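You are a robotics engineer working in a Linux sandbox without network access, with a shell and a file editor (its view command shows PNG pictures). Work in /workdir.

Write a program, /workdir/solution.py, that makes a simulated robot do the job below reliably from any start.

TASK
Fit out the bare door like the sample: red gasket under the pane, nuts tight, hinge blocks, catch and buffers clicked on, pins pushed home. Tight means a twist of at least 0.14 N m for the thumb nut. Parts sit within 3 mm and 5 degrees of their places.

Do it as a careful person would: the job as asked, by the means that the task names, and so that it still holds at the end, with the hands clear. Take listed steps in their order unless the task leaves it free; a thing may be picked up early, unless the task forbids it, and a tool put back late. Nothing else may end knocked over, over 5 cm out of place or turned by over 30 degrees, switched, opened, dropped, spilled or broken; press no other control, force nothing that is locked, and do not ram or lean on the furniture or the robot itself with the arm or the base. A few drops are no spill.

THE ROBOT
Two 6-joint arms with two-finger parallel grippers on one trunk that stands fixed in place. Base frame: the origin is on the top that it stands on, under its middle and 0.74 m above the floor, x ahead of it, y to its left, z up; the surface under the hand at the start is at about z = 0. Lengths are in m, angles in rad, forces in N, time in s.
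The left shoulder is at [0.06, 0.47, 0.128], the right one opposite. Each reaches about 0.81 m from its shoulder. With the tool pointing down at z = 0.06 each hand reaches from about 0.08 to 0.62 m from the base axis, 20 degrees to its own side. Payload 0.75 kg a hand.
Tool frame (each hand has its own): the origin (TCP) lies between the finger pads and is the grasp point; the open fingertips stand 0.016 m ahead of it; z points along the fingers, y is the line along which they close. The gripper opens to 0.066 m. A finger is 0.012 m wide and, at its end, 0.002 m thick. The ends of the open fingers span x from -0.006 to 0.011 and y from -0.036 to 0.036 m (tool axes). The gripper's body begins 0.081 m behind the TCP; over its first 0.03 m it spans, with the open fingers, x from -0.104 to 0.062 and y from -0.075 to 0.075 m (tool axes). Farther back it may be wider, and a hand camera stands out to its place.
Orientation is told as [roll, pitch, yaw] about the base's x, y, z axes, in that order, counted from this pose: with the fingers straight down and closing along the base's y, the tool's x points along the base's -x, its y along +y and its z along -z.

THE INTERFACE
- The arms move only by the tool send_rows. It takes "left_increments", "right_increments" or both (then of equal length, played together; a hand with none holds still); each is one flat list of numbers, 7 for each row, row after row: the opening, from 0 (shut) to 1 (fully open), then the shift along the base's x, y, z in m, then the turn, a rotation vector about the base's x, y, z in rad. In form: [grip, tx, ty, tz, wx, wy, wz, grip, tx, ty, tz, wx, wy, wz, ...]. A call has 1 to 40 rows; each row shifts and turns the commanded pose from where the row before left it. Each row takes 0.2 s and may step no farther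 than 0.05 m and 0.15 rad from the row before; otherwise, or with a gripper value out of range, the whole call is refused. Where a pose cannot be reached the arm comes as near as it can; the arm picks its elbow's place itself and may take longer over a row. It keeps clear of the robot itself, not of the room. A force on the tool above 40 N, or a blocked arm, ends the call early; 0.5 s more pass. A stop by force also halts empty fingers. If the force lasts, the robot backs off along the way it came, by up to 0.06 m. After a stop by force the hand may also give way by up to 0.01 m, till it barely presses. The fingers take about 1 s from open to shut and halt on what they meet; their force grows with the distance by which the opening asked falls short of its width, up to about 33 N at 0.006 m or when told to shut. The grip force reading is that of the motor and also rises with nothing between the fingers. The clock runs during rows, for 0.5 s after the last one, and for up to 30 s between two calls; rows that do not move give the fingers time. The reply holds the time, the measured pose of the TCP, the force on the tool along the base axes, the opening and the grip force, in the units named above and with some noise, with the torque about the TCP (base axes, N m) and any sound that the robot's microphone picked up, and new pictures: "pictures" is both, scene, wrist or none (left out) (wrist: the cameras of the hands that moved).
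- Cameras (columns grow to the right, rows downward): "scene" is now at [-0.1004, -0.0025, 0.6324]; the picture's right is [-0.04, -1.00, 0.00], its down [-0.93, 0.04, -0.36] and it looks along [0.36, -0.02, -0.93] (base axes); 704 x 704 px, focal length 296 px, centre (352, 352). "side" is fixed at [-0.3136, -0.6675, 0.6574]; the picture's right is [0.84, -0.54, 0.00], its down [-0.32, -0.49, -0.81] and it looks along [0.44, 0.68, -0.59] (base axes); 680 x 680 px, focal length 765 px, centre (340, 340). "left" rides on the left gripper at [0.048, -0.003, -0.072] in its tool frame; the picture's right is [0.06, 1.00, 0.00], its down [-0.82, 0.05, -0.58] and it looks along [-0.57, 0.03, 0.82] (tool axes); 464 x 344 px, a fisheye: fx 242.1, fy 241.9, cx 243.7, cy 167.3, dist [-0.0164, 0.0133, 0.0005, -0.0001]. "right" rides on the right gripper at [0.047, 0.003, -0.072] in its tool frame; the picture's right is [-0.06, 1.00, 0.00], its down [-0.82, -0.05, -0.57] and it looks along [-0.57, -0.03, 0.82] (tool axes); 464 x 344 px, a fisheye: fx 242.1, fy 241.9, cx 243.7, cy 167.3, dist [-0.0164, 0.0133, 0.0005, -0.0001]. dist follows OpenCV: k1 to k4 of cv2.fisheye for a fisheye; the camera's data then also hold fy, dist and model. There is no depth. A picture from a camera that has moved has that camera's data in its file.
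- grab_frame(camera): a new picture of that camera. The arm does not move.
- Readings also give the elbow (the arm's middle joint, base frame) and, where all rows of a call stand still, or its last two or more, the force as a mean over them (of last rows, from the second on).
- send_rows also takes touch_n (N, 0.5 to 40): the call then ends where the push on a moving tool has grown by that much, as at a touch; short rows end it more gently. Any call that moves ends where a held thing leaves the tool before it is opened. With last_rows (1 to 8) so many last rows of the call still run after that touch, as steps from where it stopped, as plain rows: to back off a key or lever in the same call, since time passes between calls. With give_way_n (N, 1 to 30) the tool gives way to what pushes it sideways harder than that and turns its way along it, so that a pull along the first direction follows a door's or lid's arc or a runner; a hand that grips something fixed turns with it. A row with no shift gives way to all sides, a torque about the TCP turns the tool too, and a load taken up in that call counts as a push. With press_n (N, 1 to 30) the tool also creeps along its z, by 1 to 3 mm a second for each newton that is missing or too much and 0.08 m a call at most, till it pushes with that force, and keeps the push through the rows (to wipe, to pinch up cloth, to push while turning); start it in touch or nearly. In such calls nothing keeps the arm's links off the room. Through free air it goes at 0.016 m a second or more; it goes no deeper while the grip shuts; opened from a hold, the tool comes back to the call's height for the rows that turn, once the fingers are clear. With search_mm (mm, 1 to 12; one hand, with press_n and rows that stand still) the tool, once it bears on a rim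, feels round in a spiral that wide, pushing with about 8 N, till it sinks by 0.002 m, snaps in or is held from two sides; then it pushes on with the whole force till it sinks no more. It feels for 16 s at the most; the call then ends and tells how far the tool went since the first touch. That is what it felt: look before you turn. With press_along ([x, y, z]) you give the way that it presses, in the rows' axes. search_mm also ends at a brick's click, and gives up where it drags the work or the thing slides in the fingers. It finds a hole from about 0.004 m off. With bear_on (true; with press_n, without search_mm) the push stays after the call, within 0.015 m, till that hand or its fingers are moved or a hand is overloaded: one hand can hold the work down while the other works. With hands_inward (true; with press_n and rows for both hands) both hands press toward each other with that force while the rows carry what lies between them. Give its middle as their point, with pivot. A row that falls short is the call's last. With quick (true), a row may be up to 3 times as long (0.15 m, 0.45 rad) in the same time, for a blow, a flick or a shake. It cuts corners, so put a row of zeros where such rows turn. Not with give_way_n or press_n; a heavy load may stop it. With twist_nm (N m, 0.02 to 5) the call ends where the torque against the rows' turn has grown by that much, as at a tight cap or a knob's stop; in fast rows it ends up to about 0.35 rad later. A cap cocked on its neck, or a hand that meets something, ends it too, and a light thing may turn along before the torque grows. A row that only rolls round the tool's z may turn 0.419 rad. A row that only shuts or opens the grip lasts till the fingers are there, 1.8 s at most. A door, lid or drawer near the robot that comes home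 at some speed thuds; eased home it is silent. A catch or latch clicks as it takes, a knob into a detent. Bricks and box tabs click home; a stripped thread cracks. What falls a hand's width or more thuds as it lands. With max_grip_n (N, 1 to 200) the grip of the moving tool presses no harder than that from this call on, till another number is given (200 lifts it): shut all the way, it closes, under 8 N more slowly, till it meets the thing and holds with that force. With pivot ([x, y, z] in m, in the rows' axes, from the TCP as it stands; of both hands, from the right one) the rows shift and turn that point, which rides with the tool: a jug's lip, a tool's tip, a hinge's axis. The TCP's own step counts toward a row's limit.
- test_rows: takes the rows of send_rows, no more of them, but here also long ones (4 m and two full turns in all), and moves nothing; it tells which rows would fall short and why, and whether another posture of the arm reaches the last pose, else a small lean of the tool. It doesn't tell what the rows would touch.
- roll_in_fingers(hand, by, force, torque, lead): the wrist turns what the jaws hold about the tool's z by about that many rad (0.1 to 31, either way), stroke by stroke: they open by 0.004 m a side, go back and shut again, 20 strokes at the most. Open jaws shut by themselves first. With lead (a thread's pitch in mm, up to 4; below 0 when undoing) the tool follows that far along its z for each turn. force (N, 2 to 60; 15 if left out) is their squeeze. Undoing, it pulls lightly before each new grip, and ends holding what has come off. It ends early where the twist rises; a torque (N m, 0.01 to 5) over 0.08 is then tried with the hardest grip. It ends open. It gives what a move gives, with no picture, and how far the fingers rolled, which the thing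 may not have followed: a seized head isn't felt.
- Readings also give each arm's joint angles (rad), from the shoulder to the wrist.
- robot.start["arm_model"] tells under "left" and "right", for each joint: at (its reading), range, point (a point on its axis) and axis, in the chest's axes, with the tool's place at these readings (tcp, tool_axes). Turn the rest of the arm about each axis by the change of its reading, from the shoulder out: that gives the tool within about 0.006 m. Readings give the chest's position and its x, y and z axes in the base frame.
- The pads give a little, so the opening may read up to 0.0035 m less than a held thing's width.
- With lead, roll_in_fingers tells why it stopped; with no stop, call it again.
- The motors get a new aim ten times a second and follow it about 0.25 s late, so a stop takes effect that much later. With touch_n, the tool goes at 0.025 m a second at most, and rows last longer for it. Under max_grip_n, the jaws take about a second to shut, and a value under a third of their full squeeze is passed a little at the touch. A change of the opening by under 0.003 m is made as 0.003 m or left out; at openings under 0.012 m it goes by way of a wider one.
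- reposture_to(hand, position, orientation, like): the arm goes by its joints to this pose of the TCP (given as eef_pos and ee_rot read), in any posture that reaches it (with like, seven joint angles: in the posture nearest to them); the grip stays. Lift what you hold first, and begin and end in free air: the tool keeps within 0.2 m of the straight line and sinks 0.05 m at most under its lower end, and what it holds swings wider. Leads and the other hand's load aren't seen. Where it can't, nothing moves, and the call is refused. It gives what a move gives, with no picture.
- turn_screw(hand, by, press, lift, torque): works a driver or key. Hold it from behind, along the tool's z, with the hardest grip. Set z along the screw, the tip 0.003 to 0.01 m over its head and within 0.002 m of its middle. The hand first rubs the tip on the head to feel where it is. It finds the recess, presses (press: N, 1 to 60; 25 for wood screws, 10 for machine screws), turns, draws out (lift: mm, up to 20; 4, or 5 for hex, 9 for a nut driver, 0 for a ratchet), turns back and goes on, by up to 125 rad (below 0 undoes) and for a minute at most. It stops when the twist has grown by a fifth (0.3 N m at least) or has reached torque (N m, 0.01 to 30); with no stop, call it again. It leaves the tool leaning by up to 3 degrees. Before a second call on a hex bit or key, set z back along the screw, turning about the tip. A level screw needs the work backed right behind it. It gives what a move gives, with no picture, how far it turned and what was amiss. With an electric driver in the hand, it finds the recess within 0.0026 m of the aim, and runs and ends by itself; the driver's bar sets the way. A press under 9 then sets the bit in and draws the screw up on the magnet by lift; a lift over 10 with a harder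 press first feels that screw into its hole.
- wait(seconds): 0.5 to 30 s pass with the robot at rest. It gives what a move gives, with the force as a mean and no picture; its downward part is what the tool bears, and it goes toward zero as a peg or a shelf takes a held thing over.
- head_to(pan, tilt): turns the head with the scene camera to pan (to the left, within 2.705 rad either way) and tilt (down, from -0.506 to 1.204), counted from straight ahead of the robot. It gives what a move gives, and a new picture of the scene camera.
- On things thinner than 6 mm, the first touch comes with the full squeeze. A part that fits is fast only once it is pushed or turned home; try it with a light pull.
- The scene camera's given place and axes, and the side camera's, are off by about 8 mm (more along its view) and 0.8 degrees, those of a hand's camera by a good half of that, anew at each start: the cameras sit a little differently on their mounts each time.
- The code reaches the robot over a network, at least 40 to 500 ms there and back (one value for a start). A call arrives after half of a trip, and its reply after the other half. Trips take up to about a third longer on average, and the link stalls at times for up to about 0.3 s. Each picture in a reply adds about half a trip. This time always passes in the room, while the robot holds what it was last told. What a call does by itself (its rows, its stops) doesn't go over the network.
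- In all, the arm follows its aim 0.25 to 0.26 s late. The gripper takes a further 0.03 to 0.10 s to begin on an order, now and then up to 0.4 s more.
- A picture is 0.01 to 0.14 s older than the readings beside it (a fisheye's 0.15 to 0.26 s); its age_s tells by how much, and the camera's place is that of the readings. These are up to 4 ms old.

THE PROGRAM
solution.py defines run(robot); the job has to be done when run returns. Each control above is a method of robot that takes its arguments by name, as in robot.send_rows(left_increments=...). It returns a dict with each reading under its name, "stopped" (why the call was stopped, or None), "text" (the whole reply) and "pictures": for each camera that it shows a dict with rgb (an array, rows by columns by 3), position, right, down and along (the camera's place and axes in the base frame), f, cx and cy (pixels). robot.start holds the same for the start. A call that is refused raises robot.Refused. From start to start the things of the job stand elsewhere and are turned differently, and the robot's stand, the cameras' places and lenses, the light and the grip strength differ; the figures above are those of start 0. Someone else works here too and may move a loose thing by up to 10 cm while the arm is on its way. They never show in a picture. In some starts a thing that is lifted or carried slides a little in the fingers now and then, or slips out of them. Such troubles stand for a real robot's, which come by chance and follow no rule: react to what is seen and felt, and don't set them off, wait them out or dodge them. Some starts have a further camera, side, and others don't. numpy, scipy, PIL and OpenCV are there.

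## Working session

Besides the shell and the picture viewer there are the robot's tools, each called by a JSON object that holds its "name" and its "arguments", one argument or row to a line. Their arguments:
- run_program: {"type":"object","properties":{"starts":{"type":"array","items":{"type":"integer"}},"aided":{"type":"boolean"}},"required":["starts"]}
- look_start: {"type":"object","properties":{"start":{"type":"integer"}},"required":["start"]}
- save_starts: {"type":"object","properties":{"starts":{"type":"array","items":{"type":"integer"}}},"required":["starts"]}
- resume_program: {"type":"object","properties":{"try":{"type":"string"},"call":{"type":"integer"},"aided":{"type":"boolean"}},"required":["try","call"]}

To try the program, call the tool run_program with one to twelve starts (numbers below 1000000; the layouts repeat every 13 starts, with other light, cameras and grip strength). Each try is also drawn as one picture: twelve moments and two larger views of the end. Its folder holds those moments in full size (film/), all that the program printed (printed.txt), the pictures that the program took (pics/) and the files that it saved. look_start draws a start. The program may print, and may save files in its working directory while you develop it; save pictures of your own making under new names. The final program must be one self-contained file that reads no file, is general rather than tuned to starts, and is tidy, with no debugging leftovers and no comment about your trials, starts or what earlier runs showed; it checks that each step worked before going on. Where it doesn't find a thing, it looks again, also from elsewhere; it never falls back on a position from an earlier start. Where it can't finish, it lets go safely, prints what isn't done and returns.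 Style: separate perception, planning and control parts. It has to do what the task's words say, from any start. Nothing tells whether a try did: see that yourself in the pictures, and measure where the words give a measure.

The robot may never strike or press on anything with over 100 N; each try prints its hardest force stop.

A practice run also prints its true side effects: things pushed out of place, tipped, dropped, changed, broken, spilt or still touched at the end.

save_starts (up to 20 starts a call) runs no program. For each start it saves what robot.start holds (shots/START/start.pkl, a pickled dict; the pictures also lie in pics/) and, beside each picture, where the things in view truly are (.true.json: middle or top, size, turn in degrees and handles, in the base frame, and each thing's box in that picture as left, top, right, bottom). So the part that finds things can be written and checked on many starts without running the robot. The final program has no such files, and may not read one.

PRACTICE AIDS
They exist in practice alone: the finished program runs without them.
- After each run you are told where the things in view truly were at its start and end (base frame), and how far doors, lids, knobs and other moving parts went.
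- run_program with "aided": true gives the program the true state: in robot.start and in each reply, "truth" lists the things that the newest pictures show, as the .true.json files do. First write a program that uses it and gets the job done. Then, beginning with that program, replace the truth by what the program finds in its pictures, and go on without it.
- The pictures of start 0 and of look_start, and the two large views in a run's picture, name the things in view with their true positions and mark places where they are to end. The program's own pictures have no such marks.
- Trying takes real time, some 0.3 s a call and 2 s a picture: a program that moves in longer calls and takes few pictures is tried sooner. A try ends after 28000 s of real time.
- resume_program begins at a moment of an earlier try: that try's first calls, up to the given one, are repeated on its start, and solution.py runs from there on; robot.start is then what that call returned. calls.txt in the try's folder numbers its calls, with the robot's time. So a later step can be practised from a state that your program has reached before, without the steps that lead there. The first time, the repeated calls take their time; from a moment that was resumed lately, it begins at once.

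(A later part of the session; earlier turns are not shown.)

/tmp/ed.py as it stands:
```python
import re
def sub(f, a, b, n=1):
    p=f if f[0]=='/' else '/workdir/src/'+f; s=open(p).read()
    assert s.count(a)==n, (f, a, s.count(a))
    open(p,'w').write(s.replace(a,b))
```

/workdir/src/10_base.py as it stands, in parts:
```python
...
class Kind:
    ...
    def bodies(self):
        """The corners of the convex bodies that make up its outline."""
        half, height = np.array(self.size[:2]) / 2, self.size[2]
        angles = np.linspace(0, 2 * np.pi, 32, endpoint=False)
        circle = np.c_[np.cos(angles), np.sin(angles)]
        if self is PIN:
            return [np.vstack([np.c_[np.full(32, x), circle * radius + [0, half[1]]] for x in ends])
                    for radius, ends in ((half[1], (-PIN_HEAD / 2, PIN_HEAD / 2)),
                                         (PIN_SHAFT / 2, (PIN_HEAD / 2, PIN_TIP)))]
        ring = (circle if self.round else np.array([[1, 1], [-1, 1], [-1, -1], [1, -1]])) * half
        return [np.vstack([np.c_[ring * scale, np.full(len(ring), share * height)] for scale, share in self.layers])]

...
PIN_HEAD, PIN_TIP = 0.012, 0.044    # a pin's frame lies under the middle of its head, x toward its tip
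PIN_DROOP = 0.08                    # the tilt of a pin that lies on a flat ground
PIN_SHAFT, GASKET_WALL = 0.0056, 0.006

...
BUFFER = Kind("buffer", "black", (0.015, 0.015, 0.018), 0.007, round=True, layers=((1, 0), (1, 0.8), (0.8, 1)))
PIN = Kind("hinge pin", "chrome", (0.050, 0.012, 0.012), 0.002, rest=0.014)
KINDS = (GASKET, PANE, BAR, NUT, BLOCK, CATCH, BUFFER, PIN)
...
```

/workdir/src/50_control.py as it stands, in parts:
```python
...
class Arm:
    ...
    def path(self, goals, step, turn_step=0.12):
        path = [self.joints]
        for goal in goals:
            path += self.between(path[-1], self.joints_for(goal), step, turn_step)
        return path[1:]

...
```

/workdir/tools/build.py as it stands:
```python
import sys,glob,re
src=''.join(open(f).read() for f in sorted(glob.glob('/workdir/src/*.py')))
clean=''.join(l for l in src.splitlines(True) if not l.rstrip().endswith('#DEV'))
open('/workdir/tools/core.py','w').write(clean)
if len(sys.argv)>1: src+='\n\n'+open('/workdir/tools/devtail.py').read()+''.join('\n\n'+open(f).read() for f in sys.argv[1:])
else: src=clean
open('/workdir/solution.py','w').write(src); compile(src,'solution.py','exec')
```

```bash
cd /workdir && cp -r src old/src_025 && cat > /tmp/e.py <<'EOF'
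import sys; sys.path.insert(0,'/tmp')
from ed import sub
sub('10_base.py','''((half[1], (-PIN_HEAD / 2, PIN_HEAD / 2)),
                                         (PIN_SHAFT / 2, (PIN_HEAD / 2, PIN_TIP)))]''','''((half[1], (PIN_BEVEL - PIN_HEAD / 2, PIN_HEAD / 2)),
                                         (PIN_SHAFT / 2, (PIN_HEAD / 2, PIN_TIP - PIN_BEVEL)))]''')
sub('10_base.py','''PIN_SHAFT, GASKET_WALL = 0.0056, 0.006''','''PIN_BEVEL = 0.001                   # so much of each of its ends does not show as chrome
PIN_SHAFT, GASKET_WALL = 0.0054, 0.006''')
sub('10_base.py','(0.050, 0.012, 0.012), 0.002, rest','(0.050, 0.012, 0.012), 0.001, rest')
EOF
python3 /tmp/e.py && cat exp/j3.py exp/k3.py && cat src/50_control.py
```

```text
real_run = run


def run(robot):
    global SPY
    SPY = Spy(robot)
    try:
        real_run(SPY)
        SPY.grab_frame(camera="scene")
    except Exception:
        note(traceback.format_exc())
    note('END')
real_run = run


def run(robot):
    global SPY
    SPY = Spy(robot)
    try:
        rig = Rig(SPY); SPY.rig = rig
        job = Job(rig)
        for i in (0, 1, 2, 3, 8, 9, 15, 16):
            job.fit(SEATS[i])
        for arm in rig.arms: arm.park()
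        SPY.grab_frame(camera="scene")
    except Exception:
        note(traceback.format_exc())
    note('END')


# ======================================================================================================
# Control: the arms
# ======================================================================================================

class Arm:
    """Brings one hand to true poses: it takes up the joints' play and corrects by the readings."""

    PLAY = 1e-3 * np.array([4.2, 11.7, 7.5, 1.5, 1.5, 5.4])
    SAG = 1e-3 * np.array([0, -14, -12, 0, 0, 0])
    FINE = [1, 3, 4, 5]     # the joints that make small moves well; the others move in jerks
    STILL = np.zeros(6)

    def __init__(self, rig, side):
        self.rig, self.side, self.calibration = rig, side, rig.calibration
        self.chain = rig.calibration.chains[side]
        self.joints, self.slack, self.lag, self.opening = None, np.zeros(6), np.zeros(6), FULL_OPENING
        self.grasp = self.held = None   # how it holds a part, and that part's pose in the tool frame
        self.overhang = 0.0             # how much farther the fingertips reach than they seem to
        self.axis = -UP                 # the tool's z as commanded; only turns about it leave the other joints still
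        self.mirror = np.sign(self.chain.axes[5] @ self.chain.tool[:3, 2])
        self.read(rig.robot.start)

    def read(self, reply):
        near = np.array(reply[self.side + "_joint angles"])[Chain.MOVING]
        joints = self.chain.solve(read_pose(reply, self.side), near)
        if self.joints is not None and np.abs(joints - self.joints).max() > 0.002:
            self.calibration.travelled(self.side, joints - self.joints)
        self.joints, self.width = joints, reply[self.side + "_grip_width"]
        self.force = np.array(reply[self.side + "_contact_force"])
        self.torque = np.array(reply[self.side + "_ft_torque"])

    @property
    def pose(self):
        return self.calibration.tool(self.side, self.joints)

    @property
    def roll(self):
        """The last joint's angle, counted the way in which a nut is tightened."""
        return self.mirror * self.joints[5]

    def heading(self, place):
        offset = place - self.chain.shoulder
        return np.arctan2(offset[1], offset[0])

    def swung(self, pose, place):
        """The pose taken to another place without a roll of the wrist."""
        return frame(place, turn_matrix(UP * wrap(self.heading(place) - self.heading(pose[:3, 3]))) @ pose[:3, :3])

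    def joints_for(self, goal):
        heading = self.heading(goal[:3, 3])
        near = [self.mirror * heading, 0.2, 1.5, 0, 1.4, self.mirror * wrap(heading - yaw_of(goal @ FINGERS_DOWN))]
        return self.calibration.joints_for(self.side, goal, np.array(near))

    def between(self, first, last, step, turn_step=0.12):
        """Joint readings, without the first, along a straight line that bends only to go round the shoulder."""
        poses = [self.chain.pose(joints) for joints in (first, last)]
        x, y, z = np.transpose([pose[:3, 3] - self.chain.shoulder for pose in poses])
        radii, headings, change = np.hypot(x, y), np.arctan2(y, x), last - first
        turn = abs(change[0] - change[5]) + abs(change[3]) + abs(change[1] + change[2] + change[4])
        count = int(np.ceil(max(length(gap(*poses)[:3]) / step, turn / min(turn_step, 8 * step), 1)))
        path = []
        for share in np.arange(1, count) / count:
            shares, sweep = np.array([1 - share, share]), np.ptp(headings) / np.pi
            chord = np.sinc(sweep) / np.sum(shares * np.sinc(shares * sweep) / radii)
            radius, heading = np.clip(chord, min(*radii, 0.22), max(radii)), shares @ headings
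            place = self.chain.shoulder + [radius * np.cos(heading), radius * np.sin(heading), shares @ z]
            joints = first + share * change
            path.append(self.chain.solve(frame(place, self.chain.pose(joints)[:3, :3]), joints))
        return path + [last]

    def path(self, goals, step, turn_step=0.12):
        path = [self.joints]
        for goal in goals:
            path += self.between(path[-1], self.joints_for(goal), step, turn_step)
        return path[1:]

    def rows_along(self, path):
        """The rows that lead the joints along the path, and the slack that each leaves in them."""
        joints, slack = self.joints, self.slack
        pose, rows, slacks = self.chain.pose(joints + slack + self.SAG), [], []
        for target in path:
            slack = np.clip(slack + self.PLAY * (target - joints) / 4e-4, -self.PLAY, self.PLAY)
            joints, command = target, self.chain.pose(target + slack + self.SAG)
            twist = gap(pose, command)
            pieces = int(max(length(twist[:3]) / 0.049, length(twist[3:]) / 0.148)) + 1
            rows += [twist / pieces] * pieces
            slacks += [slack] * pieces
            pose = command
        return rows, slacks

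    def increments(self, rows, opening):
        share = np.clip(opening / FULL_OPENING, 0, 1)
        return {self.side + "_increments": [float(value) for row in rows for value in (share, *row)]}

    def can_play(self, rows, opening):
        """Whether the arm gets through these rows without meeting its limits or the robot."""
        try:
            return "fall short" not in self.rig.robot.test_rows(**self.increments(rows, opening))["text"]
        except self.rig.robot.Refused:
            return False

    def can_follow(self, goals, opening):
        for step in (0.04, 0.06, 0.1, 0.2):
            path = self.path(goals, step, 8 * step)
            if len(path) <= 40:
                break
        poses = [self.chain.pose(joints) for joints in [self.joints] + path]
        return self.can_play([gap(a, b) for a, b in zip(poses, poses[1:])], opening)

    def lifted(self, height):
        """The hand's pose at no less than a height: drawn back along its fingers or, for lack of room, straight up."""
        here = self.pose
        if here[2, 3] >= height:
            return here
        poses = [hover(here, height), raised(here, height - here[2, 3])]
        if length(here[:2, 2]) < 0.1:
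            return poses[0]
        return next((pose for pose in poses if self.can_follow([pose], self.opening)), here)

    def can_roll(self, angle):
        return self.can_play(self.roll_rows(angle, 0.4), self.opening)

    def send(self, rows, **options):
        reply = self.rig.call("send_rows", **self.increments(rows, self.opening), **options)
        if not reply["stopped"]:
            for row in rows:
                self.axis = turn_matrix(row[3:]) @ self.axis
        elif "twist_nm" not in options:
            self.axis = self.chain.pose(self.joints + self.SAG)[:3, 2]
        return reply

    def follow(self, path, still=0, pictures=None):
        path = np.clip(path, *self.chain.limits)
        rows, slacks = self.rows_along(path)
        rows = rows + [self.STILL] * still
        for first in range(0, len(rows), 40):
            last = first + 40 >= len(rows)
            reply = self.send(rows[first:first + 40], **({"pictures": pictures} if pictures and last else {}))
            self.slack = slacks[:first + 40][-1]
            if reply["stopped"]:
                raise Trouble(f"the {self.side} hand was stopped: {reply['stopped']}")
        self.lag = path[-1] - self.joints
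        if length(gap(self.chain.pose(self.joints), self.chain.pose(path[-1]))[:3]) > 0.03:
            raise Trouble(f"the {self.side} hand falls short")
        return reply

    def move(self, *goals, step=0.035, **options):
        return self.follow(self.path(goals, step), **options)

    def miss(self, goal, point=(0, 0, TIP)):
        """How far a point of the tool is from where the goal has it, and the turn that is missing."""
        return np.r_[apply(goal, point) - apply(self.pose, point), gap(self.pose, goal)[3:]]

    def fine_turns(self, shift, yaw, point):
        """The turns of the fine joints that shift a point of the tool and turn it about the upright; the lean caused."""
        pose, jacobian = self.chain.walk(self.joints)
        rates = np.vstack([jacobian[:3] + np.cross(jacobian[3:].T, pose[:3, :3] @ point).T, jacobian[5]])
        change = np.zeros(6)
        change[self.FINE] = np.linalg.solve(rates[:, self.FINE], np.r_[shift, yaw])
        return change, jacobian[3:5] @ change

    def aim(self, goal, point, back):
        """Stand off the goal by a small shift, so that the fine joints alone can bring the point there."""
        for _ in range(3):
            off = self.joints_for(goal) + self.fine_turns(back, 0, point)[0]
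            self.follow(self.between(self.joints, off, 0.01), still=1)
            miss = self.miss(goal, point)
            lean = miss[3:5] - self.fine_turns(miss[:3], miss[5], point)[1]
            if length(lean) < 0.012 and length(miss[:3] + back) < 0.6 * length(back):
                return

    def steer(self, point, *goals):
        """Bring a point of the tool through nearby goals with the fine joints alone."""
        path = [self.joints]
        for goal in goals:
            miss = self.miss(goal, point)
            joints = self.joints + self.fine_turns(miss[:3], miss[5], point)[0]
            count = int(np.abs(joints - path[-1])[[1, 4]].max() / 0.009) + 1
            path += list(np.linspace(path[-1], joints, count + 1)[1:])
        return self.follow(path[1:], still=1)

    def descend(self, point, goal):
        """Lower a point of the tool to the goal in short steps. False if it is held up well above it."""
        height, owed = -self.miss(goal, point)[2], 0.0
        for _ in range(7):
            aim = height - 0.006 if height > 0.009 else 0.0
            self.steer(point, raised(goal, aim))
            height = -self.miss(goal, point)[2]
            owed += height - aim
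            if height < 0.001 or owed > 0.01:
                break
        return height < 0.004

    def sink(self, point, goal):
        """Lower a point of the tool in gentle dips till it is below the goal. False if it is held up on the way."""
        radius = length(self.pose[:2, 3] - self.chain.shoulder[:2])
        dip = np.clip(0.0035 * (radius / 0.35) ** 2, 0.003, 0.007)
        heights, excess = [-self.miss(goal, point)[2]], 0.0
        while heights[-1] > 0:
            self.steer(point, raised(goal, heights[-1] - dip))
            heights.append(-self.miss(goal, point)[2])
            share = (heights[-2] - heights[-1]) / dip
            excess = excess + self.lag * np.eye(6)[1] if share < 0.7 else 0.0
            note('    dip %.1f: %.2f' % (dip * 1e3, share), self.miss(goal, point)[:3] * -1e3, 'F', self.force)  #DEV
            if share < 0.35 and len(heights) > 2:
                break
        self.slack = self.slack + excess
        return heights[-1] <= 0

    def ease_off(self):
        """Take back what the hand presses with after sink."""
        self.follow([self.joints])

    def touch(self, goal):
        """Set the shut fingers down on what lies at the goal."""
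        self.aim(goal, FINGERTIPS, 0.005 * UP)
        return not self.sink(FINGERTIPS, raised(goal, -0.005))

    def roll_rows(self, angle, step):
        count = int(abs(angle) / step) + 1
        return [np.r_[0, 0, 0, self.axis * angle / count]] * count

    def roll_to(self, roll, step=0.41, still=0, **options):
        """Turn the last joint alone."""
        angle = roll - self.roll
        self.slack = np.r_[self.slack[:5], self.mirror * np.sign(angle) * self.PLAY[5]]
        return self.send(self.roll_rows(angle, step) + [self.STILL] * still, **options)

    def find_axis(self, roll):
        """Roll by about half a turn in free air, and learn the commanded axis from how the wrist sways."""
        joints, angle = self.joints, roll - self.roll
        self.roll_to(roll, still=1)
        across = np.linalg.svd(self.axis[None])[2][1:].T
        rates = np.linalg.inv(self.chain.walk(joints)[1])[3:5, 3:]
        sway = rates @ np.cross(self.axis, ((turn_matrix(self.axis * angle) - np.eye(3)) @ across).T).T
        error = across @ np.linalg.solve(sway, (self.joints - joints)[3:5])
        note('  axis error', error * 1e3, 'sway', (self.joints - joints) * 1e3)  #DEV
        self.axis = unit(self.axis + turn_matrix(self.axis * angle) @ error)

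    def press(self, force, along=-UP, rows=8, aside=STILL, **options):
        """Creep along a direction until the hand pushes with this force, and make a small twist aside meanwhile."""
        rows = [aside / 2] * 2 + [self.STILL] * (rows - 2)
        return self.send(rows, press_n=force, press_along=[float(x) for x in along], **options)

    def grip(self, opening):
        self.opening = opening
        return self.send([self.STILL])

    def view(self, reply=None):
        """What the hand's camera shows, in a reply or now."""
        reply = reply or self.rig.robot.grab_frame(camera=self.side)
        view = View(reply["pictures"][self.side])
        view.pose = self.calibration.camera(self.side, self.joints)
        view.clear = finger_cover(view, self.calibration.mount(self.side), self.width)
        return view.without(FOOT, self.chain.foot)

    def look(self, *goals, **options):
        return self.view(self.move(*goals, still=2, pictures="wrist", **options))

    @property
    def parking(self):
        side = np.sign(self.chain.shoulder[1])
        return hand_pose(0.30, 0.62 * side, 0.2, 0.5 * side)

    def park(self):
        """Lift the hand and take it out of the way of the other hand and of the head's camera."""
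        here, side = self.pose, np.sign(self.chain.shoulder[1])
        if length(gap(here, self.parking)[:3]) > 0.05:
            beside = [self.swung(here, np.array([0.2, 0.24 * side, 0.18]))] if here[1, 3] * side < 0.2 else []
            self.move(self.lifted(0.11), *beside, self.parking, step=0.045)


class Rig:
    """The robot, with all that is known of where its hands and the door are."""

    def __init__(self, robot):
        self.robot = robot
        self.calibration = Calibration(robot.start)
        self.arms = [Arm(self, side) for side in ("right", "left")]
        self.sounds, self.done = [], []

    def other(self, arm):
        return self.arms[1 - self.arms.index(arm)]

    def heard(self, sound):
        return any(sound in str(sounds) for sounds in self.sounds)

    def call(self, control, **arguments):
        try:
            reply = getattr(self.robot, control)(**arguments)
        except self.robot.Refused as refusal:
            raise Trouble(f"a move was refused: {refusal}") from refusal
        for arm in self.arms:
            arm.read(reply)
        if reply.get("heard"):
            self.sounds.append(reply["heard"])
        return reply
```

```bash
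cd /workdir && python3 tools/build.py exp/j3.py
```

```text
(no output)
```

{"name": "run_program", "arguments": {
  "starts": [100,101,102,103,104,105,106,107,108,109,110,111]
}}

```text
start 100: the program ran to its end; ended at 2109 s after 1040 calls; force stops 0; side effects: none; picture: runs/026_start100/film.png
truly, at the start (base frame, m): bare housing door middle [0.194, 0.028, 0.016], turned -82.0 degrees; window gasket middle [0.218, 0.357, 0.018], turned -97.0 degrees; laser window pane middle [0.302, 0.347, 0.019], turned -97.0 degrees; glazing bar middle [-0.017, 0.337, 0.004], turned -96.0 degrees; glazing bar middle [0.068, 0.259, 0.004], turned -60.0 degrees; hinge pin middle [0.277, -0.197, 0.02], turned 89.0 degrees; hinge pin middle [0.315, -0.211, 0.02], turned 77.0 degrees; thumb nut middle [0.043, -0.085, 0.007], turned -72.0 degrees; thumb nut middle [0.029, -0.158, 0.007], turned -73.0 degrees; thumb nut middle [0.008, -0.213, 0.007], turned -117.0 degrees; thumb nut middle [0.032, -0.255, 0.007], turned -84.0 degrees; hinge block middle [0.147, -0.147, 0.016], turned -105.0 degrees; hinge block middle [0.173, -0.195, 0.016], turned -98.0 degrees; magnetic catch middle [0.263, -0.339, 0.009], turned -59.0 degrees; rubber buffer middle [-0.005, -0.091, 0.009], turned -122.0 degrees; rubber buffer middle [0.091, -0.156, 0.009], turned -101.0 degrees
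truly, at the end (base frame, m): bare housing door middle [0.185, 0.016, 0.016], turned -86.0 degrees; window gasket middle [0.186, 0.015, 0.004], turned -86.0 degrees; laser window pane middle [0.185, 0.015, 0.009], turned -86.0 degrees; glazing bar middle [0.217, 0.018, 0.016], turned 94.0 degrees; glazing bar middle [0.155, 0.014, 0.016], turned -86.0 degrees; hinge pin middle [0.23, 0.119, 0.026], turned 4.0 degrees; hinge pin middle [0.245, -0.079, 0.026], turned 5.0 degrees; thumb nut middle [0.152, 0.049, 0.027], turned -160.0 degrees; thumb nut middle [0.213, 0.054, 0.027], turned -74.0 degrees; thumb nut middle [0.219, -0.018, 0.027], turned 3.0 degrees; thumb nut middle [0.157, -0.022, 0.027], turned 104.0 degrees; hinge block middle [0.23, 0.118, 0.018], turned -86.0 degrees; hinge block middle [0.244, -0.078, 0.018], turned -85.0 degrees; magnetic catch middle [0.128, 0.012, 0.011], turned -85.0 degrees; rubber buffer middle [0.126, 0.116, 0.011], turned -70.0 degrees; rubber buffer middle [0.193, -0.088, 0.011], turned 172.0 degrees
The glazing bar at (0, -31) mm on the door: the left hand was stopped: stopped in row 4 (left hand): the held thing left the tool; the commanded pose is now the measured one.
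The glazing bar at (0, -31) mm on the door: the glazing bar has left the hand.
The door is fitted out.

start 101: the program ran to its end; ended at 1153 s after 598 calls; force stops 0; side effects: none; picture: runs/026_start101/film.png
truly, at the start (base frame, m): bare housing door middle [0.184, 0.044, 0.016], turned -115.0 degrees; window gasket middle [0.205, 0.355, 0.018], turned -83.0 degrees; laser window pane middle [0.288, 0.366, 0.019], turned -83.0 degrees; glazing bar middle [-0.008, 0.319, 0.004], turned -92.0 degrees; glazing bar middle [0.083, 0.285, 0.004], turned -50.0 degrees; hinge pin middle [0.246, -0.182, 0.02], turned 123.0 degrees; hinge pin middle [0.286, -0.173, 0.02], turned 111.0 degrees; thumb nut middle [0.038, -0.145, 0.007], turned -95.0 degrees; thumb nut middle [0.006, -0.191, 0.007], turned -92.0 degrees; thumb nut middle [0.055, -0.247, 0.007], turned -55.0 degrees; thumb nut middle [0.029, -0.291, 0.007], turned -106.0 degrees; hinge block middle [0.177, -0.163, 0.016], turned -85.0 degrees; hinge block middle [0.163, -0.227, 0.016], turned -112.0 degrees; magnetic catch middle [0.275, -0.313, 0.009], turned -65.0 degrees; rubber buffer middle [-0.004, -0.121, 0.009], turned -57.0 degrees; rubber buffer middle [0.116, -0.158, 0.009], turned -114.0 degrees
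truly, at the end (base frame, m): bare housing door middle [0.188, 0.046, 0.016], turned -116.0 degrees; window gasket middle [0.188, 0.046, 0.004], turned -116.0 degrees; laser window pane middle [0.181, 0.041, 0.019], turned -116.0 degrees; glazing bar middle [0.139, 0.064, 0.011], turned -123.0 degrees; glazing bar middle [0.216, 0.033, 0.016], turned -116.0 degrees; hinge pin middle [0.246, -0.182, 0.02], turned 123.0 degrees; hinge pin middle [0.286, -0.173, 0.02], turned 111.0 degrees; thumb nut middle [0.163, 0.065, 0.015], turned 73.0 degrees; thumb nut middle [0.134, 0.035, 0.019], turned 106.0 degrees; thumb nut middle [0.199, 0.0, 0.027], turned 58.0 degrees; thumb nut middle [0.149, 0.044, 0.013], turned -164.0 degrees; hinge block middle [0.177, -0.163, 0.016], turned -85.0 degrees; hinge block middle [0.163, -0.227, 0.016], turned -112.0 degrees; magnetic catch middle [0.275, -0.313, 0.009], turned -65.0 degrees; rubber buffer middle [-0.004, -0.121, 0.009], turned -57.0 degrees; rubber buffer middle [0.116, -0.158, 0.009], turned -114.0 degrees
The gasket at (0, 0) mm on the door: it does not lie in its place.
The thumb nut at (36, -31) mm on the door: the fingers miss it.
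The thumb nut at (36, -31) mm on the door: it is not on its stud.
The thumb nut at (36, -31) mm on the door: the thumb nut is not where it was seen.
The thumb nut at (36, -31) mm on the door: the fingers miss it.
The thumb nut at (36, -31) mm on the door: it is not on its stud.
The thumb nut at (36, -31) mm on the door: the thumb nut is not where it was seen.
The thumb nut at (36, -31) mm on the door: the fingers miss it.
The thumb nut at (36, -31) mm on the door: it is not on its stud.
The thumb nut at (36, -31) mm on the door: the fingers miss it.
The thumb nut at (36, -31) mm on the door: it is not on its stud.
The thumb nut at (36, -31) mm on the door: the thumb nut is not where it was seen.
The thumb nut at (36, -31) mm on the door: no loose thumb nut is to be found.
The thumb nut at (36, -31) mm on the door: no loose thumb nut is to be found.
The thumb nut at (36, -31) mm on the door: no loose thumb nut is to be found.
Stopped: the thumb nut at (36, -31) mm on the door could not be fitted.
Not done: thumb nut at (36, -31) mm on the door; thumb nut at (-36, 31) mm on the door; thumb nut at (-36, -31) mm on the door; hinge block at (-98, 52) mm on the door; hinge block at (98, 52) mm on the door; catch at (0, -57) mm on the door; buffer at (104, 0) mm on the door; buffer at (104, -52) mm on the door; buffer at (-104, 0) mm on the door; buffer at (-104, -52) mm on the door; hinge pin at (-80, 52) mm on the door; hinge pin at (80, 52) mm on the door

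start 102: the program ran to its end; ended at 1707 s after 897 calls; force stops 0; side effects: none; picture: runs/026_start102/film.png
truly, at the start (base frame, m): bare housing door middle [0.166, 0.041, 0.016], turned -73.0 degrees; window gasket middle [0.195, 0.307, 0.018], turned -61.0 degrees; laser window pane middle [0.269, 0.348, 0.019], turned -61.0 degrees; glazing bar middle [-0.008, 0.219, 0.004], turned -86.0 degrees; glazing bar middle [0.051, 0.32, 0.004], turned -106.0 degrees; hinge pin middle [0.247, -0.197, 0.02], turned 106.0 degrees; hinge pin middle [0.288, -0.2, 0.02], turned 94.0 degrees; thumb nut middle [-0.016, -0.152, 0.007], turned -109.0 degrees; thumb nut middle [0.049, -0.13, 0.007], turned -111.0 degrees; thumb nut middle [0.027, -0.219, 0.007], turned -93.0 degrees; thumb nut middle [-0.012, -0.25, 0.007], turned -73.0 degrees; hinge block middle [0.132, -0.176, 0.016], turned -104.0 degrees; hinge block middle [0.185, -0.136, 0.016], turned -116.0 degrees; magnetic catch middle [0.036, -0.313, 0.009], turned -65.0 degrees; rubber buffer middle [0.177, -0.2, 0.009], turned -124.0 degrees; rubber buffer middle [0.078, -0.186, 0.009], turned -74.0 degrees
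truly, at the end (base frame, m): bare housing door middle [0.161, 0.03, 0.016], turned -76.0 degrees; window gasket middle [0.161, 0.029, 0.004], turned -77.0 degrees; laser window pane middle [0.162, 0.029, 0.009], turned -77.0 degrees; glazing bar middle [0.192, 0.036, 0.016], turned -77.0 degrees; glazing bar middle [0.131, 0.023, 0.016], turned -77.0 degrees; hinge pin middle [0.189, 0.138, 0.026], turned 13.0 degrees; hinge pin middle [0.235, -0.054, 0.026], turned -166.0 degrees; thumb nut middle [0.123, 0.057, 0.027], turned 85.0 degrees; thumb nut middle [0.183, 0.072, 0.027], turned -126.0 degrees; thumb nut middle [0.2, 0.002, 0.027], turned 10.0 degrees; thumb nut middle [0.14, -0.013, 0.027], turned -133.0 degrees; hinge block middle [0.189, 0.137, 0.018], turned -77.0 degrees; hinge block middle [0.235, -0.053, 0.018], turned -76.0 degrees; magnetic catch middle [0.106, 0.016, 0.011], turned 104.0 degrees; rubber buffer middle [0.086, 0.119, 0.011], turned -167.0 degrees; rubber buffer middle [0.186, -0.071, 0.011], turned -60.0 degrees
The door is fitted out.

start 103: the program ran to its end; ended at 2008 s after 1159 calls; force stops 0; side effects: none; picture: runs/026_start103/film.png
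truly, at the start (base frame, m): bare housing door middle [0.198, 0.048, 0.016], turned -94.0 degrees; window gasket middle [0.261, 0.327, 0.018], turned -67.0 degrees; laser window pane middle [0.339, 0.36, 0.019], turned -67.0 degrees; glazing bar middle [0.127, 0.271, 0.004], turned -88.0 degrees; glazing bar middle [0.057, 0.183, 0.004], turned -72.0 degrees; hinge pin middle [0.234, -0.193, 0.02], turned 134.0 degrees; hinge pin middle [0.272, -0.176, 0.02], turned 122.0 degrees; thumb nut middle [0.081, -0.096, 0.007], turned -68.0 degrees; thumb nut middle [0.026, -0.106, 0.007], turned -104.0 degrees; thumb nut middle [0.036, -0.185, 0.007], turned -86.0 degrees; thumb nut middle [0.049, -0.336, 0.007], turned -88.0 degrees; hinge block middle [0.152, -0.194, 0.016], turned -103.0 degrees; hinge block middle [0.151, -0.24, 0.016], turned -102.0 degrees; magnetic catch middle [0.132, -0.361, 0.009], turned -71.0 degrees; rubber buffer middle [0.062, -0.058, 0.009], turned -107.0 degrees; rubber buffer middle [-0.006, -0.155, 0.009], turned -62.0 degrees
truly, at the end (base frame, m): bare housing door middle [0.191, 0.042, 0.016], turned -91.0 degrees; window gasket middle [0.191, 0.041, 0.004], turned -91.0 degrees; laser window pane middle [0.191, 0.041, 0.009], turned -91.0 degrees; glazing bar middle [0.222, 0.041, 0.016], turned -91.0 degrees; glazing bar middle [0.16, 0.042, 0.016], turned -92.0 degrees; hinge pin middle [0.241, -0.058, 0.026], turned 179.0 degrees; hinge pin middle [0.244, 0.14, 0.026], turned -1.0 degrees; thumb nut middle [0.159, 0.006, 0.027], turned 106.0 degrees; thumb nut middle [0.16, 0.078, 0.027], turned 48.0 degrees; thumb nut middle [0.221, 0.005, 0.027], turned 34.0 degrees; thumb nut middle [0.222, 0.077, 0.027], turned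 -105.0 degrees; hinge block middle [0.244, 0.139, 0.018], turned -91.0 degrees; hinge block middle [0.241, -0.057, 0.018], turned -91.0 degrees; magnetic catch middle [0.134, 0.042, 0.011], turned 89.0 degrees; rubber buffer middle [0.14, 0.146, 0.011], turned -60.0 degrees; rubber buffer middle [0.192, 0.146, 0.011], turned -7.0 degrees
The pane at (0, 0) mm on the door: it does not go in.
The pane at (0, 0) mm on the door: it does not go in.
The door is fitted out.

start 104: the program ran to its end; ended at 1500 s after 854 calls; force stops 0; side effects: none; picture: runs/026_start104/film.png
truly, at the start (base frame, m): bare housing door middle [0.207, -0.029, 0.016], turned -96.0 degrees; window gasket middle [0.308, 0.232, 0.018], turned -62.0 degrees; laser window pane middle [0.382, 0.272, 0.019], turned -62.0 degrees; glazing bar middle [0.019, 0.29, 0.004], turned -99.0 degrees; glazing bar middle [0.138, 0.234, 0.004], turned -97.0 degrees; hinge pin middle [0.297, -0.264, 0.02], turned 106.0 degrees; hinge pin middle [0.339, -0.267, 0.02], turned 94.0 degrees; thumb nut middle [-0.011, -0.111, 0.007], turned -58.0 degrees; thumb nut middle [0.054, -0.254, 0.007], turned -83.0 degrees; thumb nut middle [0.057, -0.203, 0.007], turned -127.0 degrees; thumb nut middle [-0.004, -0.26, 0.007], turned -123.0 degrees; hinge block middle [0.061, -0.106, 0.016], turned -89.0 degrees; hinge block middle [0.161, -0.287, 0.016], turned -116.0 degrees; magnetic catch middle [0.141, -0.368, 0.009], turned -59.0 degrees; rubber buffer middle [0.126, -0.227, 0.009], turned -89.0 degrees; rubber buffer middle [0.102, -0.271, 0.009], turned -64.0 degrees
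truly, at the end (base frame, m): bare housing door middle [0.198, -0.034, 0.016], turned -95.0 degrees; window gasket middle [0.197, -0.033, 0.004], turned -96.0 degrees; laser window pane middle [0.197, -0.034, 0.009], turned -95.0 degrees; glazing bar middle [0.167, -0.03, 0.016], turned -96.0 degrees; glazing bar middle [0.228, -0.036, 0.016], turned -95.0 degrees; hinge pin middle [0.259, 0.06, 0.026], turned -5.0 degrees; hinge pin middle [0.24, -0.137, 0.026], turned -5.0 degrees; thumb nut middle [0.232, -0.001, 0.027], turned 121.0 degrees; thumb nut middle [0.17, 0.005, 0.027], turned 102.0 degrees; thumb nut middle [0.163, -0.067, 0.027], turned 53.0 degrees; thumb nut middle [0.225, -0.073, 0.027], turned -36.0 degrees; hinge block middle [0.24, -0.136, 0.018], turned -95.0 degrees; hinge block middle [0.259, 0.059, 0.018], turned -95.0 degrees; magnetic catch middle [0.141, -0.028, 0.011], turned 84.0 degrees; rubber buffer middle [0.136, -0.132, 0.011], turned 20.0 degrees; rubber buffer middle [0.188, -0.137, 0.011], turned -173.0 degrees
The glazing bar at (0, 31) mm on the door: the left hand was stopped: stopped in row 6 (left hand): the held thing left the tool; the commanded pose is now the measured one.
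The glazing bar at (0, 31) mm on the door: the glazing bar has left the hand.
The door is fitted out.

start 105: the program ran to its end; ended at 1643 s after 1022 calls; force stops 0; side effects: none; picture: runs/026_start105/film.png
truly, at the start (base frame, m): bare housing door middle [0.194, 0.075, 0.016], turned -111.0 degrees; window gasket middle [0.233, 0.345, 0.018], turned -91.0 degrees; laser window pane middle [0.317, 0.343, 0.019], turned -91.0 degrees; glazing bar middle [0.01, 0.279, 0.004], turned -107.0 degrees; glazing bar middle [0.124, 0.332, 0.004], turned -63.0 degrees; hinge pin middle [0.248, -0.2, 0.02], turned 70.0 degrees; hinge pin middle [0.28, -0.226, 0.02], turned 58.0 degrees; thumb nut middle [0.047, -0.167, 0.007], turned -96.0 degrees; thumb nut middle [0.049, -0.08, 0.007], turned -113.0 degrees; thumb nut middle [0.041, -0.209, 0.007], turned -115.0 degrees; thumb nut middle [0.028, -0.311, 0.007], turned -110.0 degrees; hinge block middle [0.236, -0.096, 0.016], turned -83.0 degrees; hinge block middle [0.153, -0.207, 0.016], turned -87.0 degrees; magnetic catch middle [0.149, -0.34, 0.009], turned -97.0 degrees; rubber buffer middle [0.105, -0.095, 0.009], turned -55.0 degrees; rubber buffer middle [0.091, -0.222, 0.009], turned -83.0 degrees
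truly, at the end (base frame, m): bare housing door middle [0.193, 0.079, 0.016], turned -111.0 degrees; window gasket middle [0.193, 0.079, 0.004], turned -111.0 degrees; laser window pane middle [0.193, 0.08, 0.009], turned -111.0 degrees; glazing bar middle [0.222, 0.068, 0.016], turned -112.0 degrees; glazing bar middle [0.164, 0.09, 0.016], turned -112.0 degrees; hinge pin middle [0.276, 0.153, 0.026], turned 159.0 degrees; hinge pin middle [0.206, -0.032, 0.026], turned 159.0 degrees; thumb nut middle [0.151, 0.057, 0.028], turned 13.0 degrees; thumb nut middle [0.176, 0.124, 0.027], turned 148.0 degrees; thumb nut middle [0.209, 0.034, 0.027], turned -8.0 degrees; thumb nut middle [0.234, 0.102, 0.027], turned 65.0 degrees; hinge block middle [0.206, -0.031, 0.018], turned -111.0 degrees; hinge block middle [0.276, 0.152, 0.018], turned 69.0 degrees; magnetic catch middle [0.139, 0.099, 0.011], turned -110.0 degrees; rubber buffer middle [0.156, -0.018, 0.011], turned -73.0 degrees; rubber buffer middle [0.23, 0.176, 0.011], turned -25.0 degrees
The door is fitted out.

start 106: the program ran to its end; ended at 2176 s after 1169 calls; force stops 0; side effects: none; picture: runs/026_start106/film.png
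truly, at the start (base frame, m): bare housing door middle [0.177, 0.019, 0.016], turned -70.0 degrees; window gasket middle [0.174, 0.273, 0.018], turned -97.0 degrees; laser window pane middle [0.257, 0.262, 0.019], turned -97.0 degrees; glazing bar middle [0.005, 0.163, 0.004], turned -100.0 degrees; glazing bar middle [0.092, 0.256, 0.004], turned -95.0 degrees; hinge pin middle [0.291, -0.256, 0.02], turned 118.0 degrees; hinge pin middle [0.332, -0.25, 0.02], turned 106.0 degrees; thumb nut middle [0.03, -0.164, 0.007], turned -88.0 degrees; thumb nut middle [0.004, -0.247, 0.007], turned -105.0 degrees; thumb nut middle [0.06, -0.219, 0.007], turned -75.0 degrees; thumb nut middle [-0.013, -0.293, 0.007], turned -64.0 degrees; hinge block middle [0.202, -0.168, 0.016], turned -113.0 degrees; hinge block middle [0.216, -0.302, 0.016], turned -86.0 degrees; magnetic catch middle [0.169, -0.273, 0.009], turned -75.0 degrees; rubber buffer middle [0.018, -0.079, 0.009], turned -99.0 degrees; rubber buffer middle [0.122, -0.178, 0.009], turned -109.0 degrees
truly, at the end (base frame, m): bare housing door middle [0.171, 0.009, 0.016], turned -73.0 degrees; window gasket middle [0.171, 0.008, 0.004], turned -73.0 degrees; laser window pane middle [0.172, 0.009, 0.009], turned -74.0 degrees; glazing bar middle [0.201, 0.018, 0.016], turned -73.0 degrees; glazing bar middle [0.142, 0.001, 0.016], turned -74.0 degrees; hinge pin middle [0.193, 0.119, 0.026], turned 17.0 degrees; hinge pin middle [0.249, -0.071, 0.026], turned 17.0 degrees; thumb nut middle [0.131, 0.034, 0.027], turned -102.0 degrees; thumb nut middle [0.152, -0.035, 0.027], turned -114.0 degrees; thumb nut middle [0.211, -0.017, 0.027], turned 36.0 degrees; thumb nut middle [0.191, 0.052, 0.027],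 turned -102.0 degrees; hinge block middle [0.193, 0.118, 0.018], turned -73.0 degrees; hinge block middle [0.249, -0.07, 0.018], turned -73.0 degrees; magnetic catch middle [0.117, -0.007, 0.011], turned -73.0 degrees; rubber buffer middle [0.141, 0.108, 0.011], turned 114.0 degrees; rubber buffer middle [0.201, -0.091, 0.011], turned 156.0 degrees
The door is fitted out.

start 107: the program ran to its end; ended at 1324 s after 651 calls; force stops 1, the hardest at 44 N; side effects: none; picture: runs/026_start107/film.png
truly, at the start (base frame, m): bare housing door middle [0.185, 0.094, 0.016], turned -100.0 degrees; window gasket middle [0.264, 0.327, 0.018], turned -85.0 degrees; laser window pane middle [0.347, 0.334, 0.019], turned -85.0 degrees; glazing bar middle [0.012, 0.209, 0.004], turned -78.0 degrees; glazing bar middle [0.094, 0.311, 0.004], turned -113.0 degrees; hinge pin middle [0.355, -0.177, 0.02], turned 89.0 degrees; hinge pin middle [0.394, -0.192, 0.02], turned 77.0 degrees; thumb nut middle [-0.01, -0.096, 0.007], turned -108.0 degrees; thumb nut middle [0.047, -0.098, 0.007], turned -75.0 degrees; thumb nut middle [0.028, -0.145, 0.007], turned -57.0 degrees; thumb nut middle [0.059, -0.224, 0.007], turned -106.0 degrees; hinge block middle [0.262, -0.12, 0.016], turned -86.0 degrees; hinge block middle [0.102, -0.114, 0.016], turned -78.0 degrees; magnetic catch middle [0.153, -0.221, 0.009], turned -93.0 degrees; rubber buffer middle [0.139, -0.09, 0.009], turned -57.0 degrees; rubber buffer middle [0.082, -0.181, 0.009], turned -92.0 degrees
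truly, at the end (base frame, m): bare housing door middle [0.18, 0.099, 0.016], turned -103.0 degrees; window gasket middle [0.181, 0.099, 0.004], turned -103.0 degrees; laser window pane middle [0.18, 0.099, 0.009], turned -103.0 degrees; glazing bar middle [0.15, 0.106, 0.016], turned -104.0 degrees; glazing bar middle [0.211, 0.092, 0.016], turned 77.0 degrees; hinge pin middle [0.355, -0.177, 0.02], turned 89.0 degrees; hinge pin middle [0.394, -0.192, 0.02], turned 77.0 degrees; thumb nut middle [0.219, 0.127, 0.027], turned 30.0 degrees; thumb nut middle [0.159, 0.141, 0.027], turned 50.0 degrees; thumb nut middle [0.142, 0.071, 0.027], turned 134.0 degrees; thumb nut middle [0.202, 0.057, 0.027], turned 24.0 degrees; hinge block middle [0.262, -0.12, 0.016], turned -86.0 degrees; hinge block middle [0.104, -0.118, 0.016], turned -79.0 degrees; magnetic catch middle [0.153, -0.221, 0.009], turned -93.0 degrees; rubber buffer middle [0.139, -0.09, 0.009], turned -57.0 degrees; rubber buffer middle [0.082, -0.181, 0.009], turned -92.0 degrees
The pane at (0, 0) mm on the door: the left hand was stopped: stopped in row 5 (left hand): the held thing left the tool; the commanded pose is now the measured one.
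The pane at (0, 0) mm on the door: the pane has left the hand.
The hinge block at (-98, 52) mm on the door: the right hand cannot get there.
The hinge block at (-98, 52) mm on the door: the right hand cannot get there.
The hinge block at (-98, 52) mm on the door: the right hand cannot get there.
The hinge block at (-98, 52) mm on the door: the right hand cannot get there.
The hinge block at (-98, 52) mm on the door: the right hand cannot get there.
The hinge block at (-98, 52) mm on the door: the right hand cannot get there.
The hinge block at (-98, 52) mm on the door: the right hand cannot get there.
The hinge block at (-98, 52) mm on the door: the right hand cannot get there.
The hinge block at (-98, 52) mm on the door: the right hand cannot get there.
The hinge block at (-98, 52) mm on the door: the right hand cannot get there.
The hinge block at (-98, 52) mm on the door: the right hand cannot get there.
The hinge block at (-98, 52) mm on the door: the right hand cannot get there.
The hinge block at (-98, 52) mm on the door: the right hand cannot get there.
The hinge block at (-98, 52) mm on the door: the right hand cannot get there.
Stopped: the hinge block at (-98, 52) mm on the door could not be fitted.
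Not done: hinge block at (-98, 52) mm on the door; hinge block at (98, 52) mm on the door; catch at (0, -57) mm on the door; buffer at (104, 0) mm on the door; buffer at (104, -52) mm on the door; buffer at (-104, 0) mm on the door; buffer at (-104, -52) mm on the door; hinge pin at (-80, 52) mm on the door; hinge pin at (80, 52) mm on the door

start 108: the program ran to its end; ended at 1535 s after 937 calls; force stops 1, the hardest at 41 N; side effects: none; picture: runs/026_start108/film.png
truly, at the start (base frame, m): bare housing door middle [0.151, 0.055, 0.016], turned -98.0 degrees; window gasket middle [0.231, 0.344, 0.018], turned -115.0 degrees; laser window pane middle [0.307, 0.308, 0.019], turned -115.0 degrees; glazing bar middle [0.014, 0.3, 0.004], turned -120.0 degrees; glazing bar middle [0.092, 0.283, 0.004], turned -99.0 degrees; hinge pin middle [0.335, -0.18, 0.02], turned 64.0 degrees; hinge pin middle [0.364, -0.209, 0.02], turned 52.0 degrees; thumb nut middle [0.007, -0.105, 0.007], turned -89.0 degrees; thumb nut middle [0.053, -0.116, 0.007], turned -79.0 degrees; thumb nut middle [-0.002, -0.158, 0.007], turned -116.0 degrees; thumb nut middle [-0.007, -0.321, 0.007], turned -84.0 degrees; hinge block middle [0.293, -0.094, 0.016], turned -91.0 degrees; hinge block middle [0.191, -0.191, 0.016], turned -103.0 degrees; magnetic catch middle [0.149, -0.247, 0.009], turned -112.0 degrees; rubber buffer middle [0.033, -0.067, 0.009], turned -82.0 degrees; rubber buffer middle [0.076, -0.221, 0.009], turned -125.0 degrees
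truly, at the end (base frame, m): bare housing door middle [0.144, 0.048, 0.016], turned -101.0 degrees; window gasket middle [0.145, 0.047, 0.004], turned -102.0 degrees; laser window pane middle [0.144, 0.047, 0.009], turned -102.0 degrees; glazing bar middle [0.114, 0.054, 0.016], turned -101.0 degrees; glazing bar middle [0.175, 0.041, 0.016], turned -102.0 degrees; hinge pin middle [0.176, -0.059, 0.026], turned 169.0 degrees; hinge pin middle [0.215, 0.135, 0.026], turned -12.0 degrees; thumb nut middle [0.182, 0.077, 0.027], turned 59.0 degrees; thumb nut middle [0.167, 0.006, 0.027], turned 58.0 degrees; thumb nut middle [0.107, 0.019, 0.027], turned -138.0 degrees; thumb nut middle [0.121, 0.089, 0.027], turned 39.0 degrees; hinge block middle [0.176, -0.059, 0.018], turned -102.0 degrees; hinge block middle [0.215, 0.134, 0.018], turned 78.0 degrees; magnetic catch middle [0.088, 0.059, 0.011], turned -102.0 degrees; rubber buffer middle [0.114, 0.16, 0.011], turned -98.0 degrees; rubber buffer middle [0.124, -0.054, 0.011], turned 162.0 degrees
The thumb nut at (-36, 31) mm on the door: the right hand was stopped: stopped in row 9 (right hand): the force on the tool passed its limit at 41 N (the readings are from after the stop) (hand on the robot's body); the commanded pose is now the measured one.
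The door is fitted out.

start 109: the program ran to its end; ended at 535 s after 437 calls; force stops 0; side effects: none; picture: runs/026_start109/film.png
truly, at the start (base frame, m): bare housing door middle [0.158, -0.026, 0.016], turned -102.0 degrees; window gasket middle [0.163, 0.233, 0.018], turned -89.0 degrees; laser window pane middle [0.247, 0.234, 0.019], turned -89.0 degrees; glazing bar middle [-0.01, 0.268, 0.004], turned -103.0 degrees; glazing bar middle [0.066, 0.194, 0.004], turned -116.0 degrees; hinge pin middle [0.239, -0.252, 0.02], turned 99.0 degrees; hinge pin middle [0.279, -0.259, 0.02], turned 87.0 degrees; thumb nut middle [0.027, -0.113, 0.007], turned -99.0 degrees; thumb nut middle [0.01, -0.215, 0.007], turned -74.0 degrees; thumb nut middle [0.046, -0.283, 0.007], turned -98.0 degrees; thumb nut middle [0.044, -0.34, 0.007], turned -54.0 degrees; hinge block middle [0.137, -0.194, 0.016], turned -62.0 degrees; hinge block middle [0.185, -0.303, 0.016], turned -100.0 degrees; magnetic catch middle [0.149, -0.367, 0.009], turned -80.0 degrees; rubber buffer middle [0.052, -0.194, 0.009], turned -73.0 degrees; rubber buffer middle [0.039, -0.149, 0.009], turned -84.0 degrees
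truly, at the end (base frame, m): bare housing door middle [0.158, -0.026, 0.016], turned -102.0 degrees; window gasket middle [0.158, -0.026, 0.004], turned -102.0 degrees; laser window pane middle [0.158, -0.025, 0.009], turned -102.0 degrees; glazing bar middle [0.128, -0.02, 0.016], turned -102.0 degrees; glazing bar middle [0.188, -0.033, 0.016], turned -102.0 degrees; hinge pin middle [0.239, -0.252, 0.02], turned 99.0 degrees; hinge pin middle [0.279, -0.259, 0.02], turned 87.0 degrees; thumb nut middle [0.038, -0.042, 0.007], turned -90.0 degrees; thumb nut middle [0.181, -0.068, 0.027], turned 18.0 degrees; thumb nut middle [0.046, -0.283, 0.007], turned -98.0 degrees; thumb nut middle [0.044, -0.34, 0.007], turned -54.0 degrees; hinge block middle [0.137, -0.194, 0.016], turned -62.0 degrees; hinge block middle [0.185, -0.303, 0.016], turned -100.0 degrees; magnetic catch middle [0.149, -0.367, 0.009], turned -80.0 degrees; rubber buffer middle [0.052, -0.194, 0.009], turned -73.0 degrees; rubber buffer middle [0.039, -0.149, 0.009], turned -84.0 degrees
The thumb nut at (36, -31) mm on the door: the right hand was stopped: stopped in row 25 (right hand): the arm was blocked (arm near the robot's body); the commanded pose is now the measured one.
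The thumb nut at (36, -31) mm on the door: the right hand was stopped: stopped in row 12 (right hand): the arm was blocked (arm near the robot's body); the commanded pose is now the measured one.
The thumb nut at (36, -31) mm on the door: the right hand was stopped: stopped in row 12 (right hand): the arm was blocked (arm near the robot's body); the commanded pose is now the measured one.
The thumb nut at (36, -31) mm on the door: the right hand was stopped: stopped in row 12 (right hand): the arm was blocked (arm near the robot's body); the commanded pose is now the measured one.
The thumb nut at (36, -31) mm on the door: the right hand was stopped: stopped in row 12 (right hand): the arm was blocked (arm near the robot's body); the commanded pose is now the measured one.
The thumb nut at (36, -31) mm on the door: the right hand was stopped: stopped in row 12 (right hand): the arm was blocked (arm near the robot's body); the commanded pose is now the measured one.
The thumb nut at (36, -31) mm on the door: the right hand falls short.
The thumb nut at (36, -31) mm on the door: the right hand falls short.
The thumb nut at (36, -31) mm on the door: the right hand falls short.
The thumb nut at (36, -31) mm on the door: the right hand falls short.
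The thumb nut at (36, -31) mm on the door: the right hand falls short.
The thumb nut at (36, -31) mm on the door: the right hand falls short.
The thumb nut at (36, -31) mm on the door: the right hand falls short.
The thumb nut at (36, -31) mm on the door: the right hand falls short.
Stopped: the right hand falls short.
Not done: thumb nut at (36, -31) mm on the door; thumb nut at (-36, 31) mm on the door; thumb nut at (-36, -31) mm on the door; hinge block at (-98, 52) mm on the door; hinge block at (98, 52) mm on the door; catch at (0, -57) mm on the door; buffer at (104, 0) mm on the door; buffer at (104, -52) mm on the door; buffer at (-104, 0) mm on the door; buffer at (-104, -52) mm on the door; hinge pin at (-80, 52) mm on the door; hinge pin at (80, 52) mm on the door

start 110: the program ran to its end; ended at 1924 s after 1268 calls; force stops 2, the hardest at 40 N; side effects: none; picture: runs/026_start110/film.png
truly, at the start (base frame, m): bare housing door middle [0.199, 0.06, 0.016], turned -112.0 degrees; window gasket middle [0.289, 0.321, 0.018], turned -97.0 degrees; laser window pane middle [0.373, 0.311, 0.019], turned -97.0 degrees; glazing bar middle [0.007, 0.197, 0.004], turned -94.0 degrees; glazing bar middle [0.154, 0.271, 0.004], turned -101.0 degrees; hinge pin middle [0.349, -0.175, 0.02], turned 87.0 degrees; hinge pin middle [0.387, -0.191, 0.02], turned 75.0 degrees; thumb nut middle [-0.018, -0.175, 0.007], turned -96.0 degrees; thumb nut middle [0.052, -0.199, 0.007], turned -105.0 degrees; thumb nut middle [0.042, -0.257, 0.007], turned -116.0 degrees; thumb nut middle [-0.003, -0.351, 0.007], turned -76.0 degrees; hinge block middle [0.27, -0.173, 0.016], turned -120.0 degrees; hinge block middle [0.149, -0.12,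 0.016], turned -125.0 degrees; magnetic catch middle [0.144, -0.255, 0.009], turned -77.0 degrees; rubber buffer middle [0.161, -0.181, 0.009], turned -102.0 degrees; rubber buffer middle [0.207, -0.184, 0.009], turned -120.0 degrees
truly, at the end (base frame, m): bare housing door middle [0.183, 0.06, 0.016], turned -110.0 degrees; window gasket middle [0.183, 0.06, 0.004], turned -110.0 degrees; laser window pane middle [0.184, 0.06, 0.009], turned -111.0 degrees; glazing bar middle [0.155, 0.071, 0.016], turned -111.0 degrees; glazing bar middle [0.213, 0.049, 0.016], turned 69.0 degrees; hinge pin middle [0.267, 0.135, 0.026], turned -20.0 degrees; hinge pin middle [0.198, -0.051, 0.026], turned 159.0 degrees; thumb nut middle [0.2, 0.016, 0.027], turned -157.0 degrees; thumb nut middle [0.142, 0.037, 0.027], turned -120.0 degrees; thumb nut middle [0.225, 0.083, 0.027], turned 73.0 degrees; thumb nut middle [0.167, 0.105, 0.027], turned -168.0 degrees; hinge block middle [0.266, 0.134, 0.018], turned 70.0 degrees; hinge block middle [0.198, -0.05, 0.018], turned -110.0 degrees; magnetic catch middle [0.13, 0.08, 0.011], turned -110.0 degrees; rubber buffer middle [0.22, 0.158, 0.011], turned -12.0 degrees; rubber buffer middle [0.147, -0.037, 0.011], turned -6.0 degrees
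The glazing bar at (0, -31) mm on the door: the left hand was stopped: stopped in row 2 (left hand): the force on the tool passed its limit at 40 N (the readings are from after the stop); the commanded pose is now the measured one.
The door is fitted out.

start 111: the program ran to its end; ended at 1781 s after 917 calls; force stops 0; side effects: none; picture: runs/026_start111/film.png
truly, at the start (base frame, m): bare housing door middle [0.217, 0.053, 0.016], turned -79.0 degrees; window gasket middle [0.211, 0.304, 0.018], turned -79.0 degrees; laser window pane middle [0.293, 0.32, 0.019], turned -79.0 degrees; glazing bar middle [0.005, 0.224, 0.004], turned -88.0 degrees; glazing bar middle [0.046, 0.191, 0.004], turned -92.0 degrees; hinge pin middle [0.284, -0.216, 0.02], turned 107.0 degrees; hinge pin middle [0.325, -0.218, 0.02], turned 95.0 degrees; thumb nut middle [0.02, -0.096, 0.007], turned -90.0 degrees; thumb nut middle [0.061, -0.215, 0.007], turned -86.0 degrees; thumb nut middle [-0.017, -0.194, 0.007], turned -90.0 degrees; thumb nut middle [0.057, -0.268, 0.007], turned -93.0 degrees; hinge block middle [0.171, -0.15, 0.016], turned -99.0 degrees; hinge block middle [0.134, -0.157, 0.016], turned -99.0 degrees; magnetic catch middle [0.203, -0.335, 0.009], turned -111.0 degrees; rubber buffer middle [0.058, -0.15, 0.009], turned -94.0 degrees; rubber buffer middle [0.139, -0.246, 0.009], turned -118.0 degrees
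truly, at the end (base frame, m): bare housing door middle [0.204, 0.047, 0.016], turned -79.0 degrees; window gasket middle [0.204, 0.046, 0.004], turned -79.0 degrees; laser window pane middle [0.204, 0.046, 0.009], turned -79.0 degrees; glazing bar middle [0.173, 0.04, 0.016], turned -79.0 degrees; glazing bar middle [0.234, 0.052, 0.016], turned -79.0 degrees; hinge pin middle [0.273, -0.04, 0.026], turned 10.0 degrees; hinge pin middle [0.236, 0.154, 0.026], turned -169.0 degrees; thumb nut middle [0.166, 0.076, 0.027], turned 78.0 degrees; thumb nut middle [0.18, 0.005, 0.027], turned 124.0 degrees; thumb nut middle [0.227, 0.088, 0.027], turned -67.0 degrees; thumb nut middle [0.241, 0.017, 0.027], turned -6.0 degrees; hinge block middle [0.273, -0.04, 0.018], turned -80.0 degrees; hinge block middle [0.236, 0.153, 0.018], turned 101.0 degrees; magnetic catch middle [0.148, 0.036, 0.011], turned -79.0 degrees; rubber buffer middle [0.133, 0.139, 0.011], turned -145.0 degrees; rubber buffer middle [0.184, 0.149, 0.011], turned 176.0 degrees
The door is fitted out.
```

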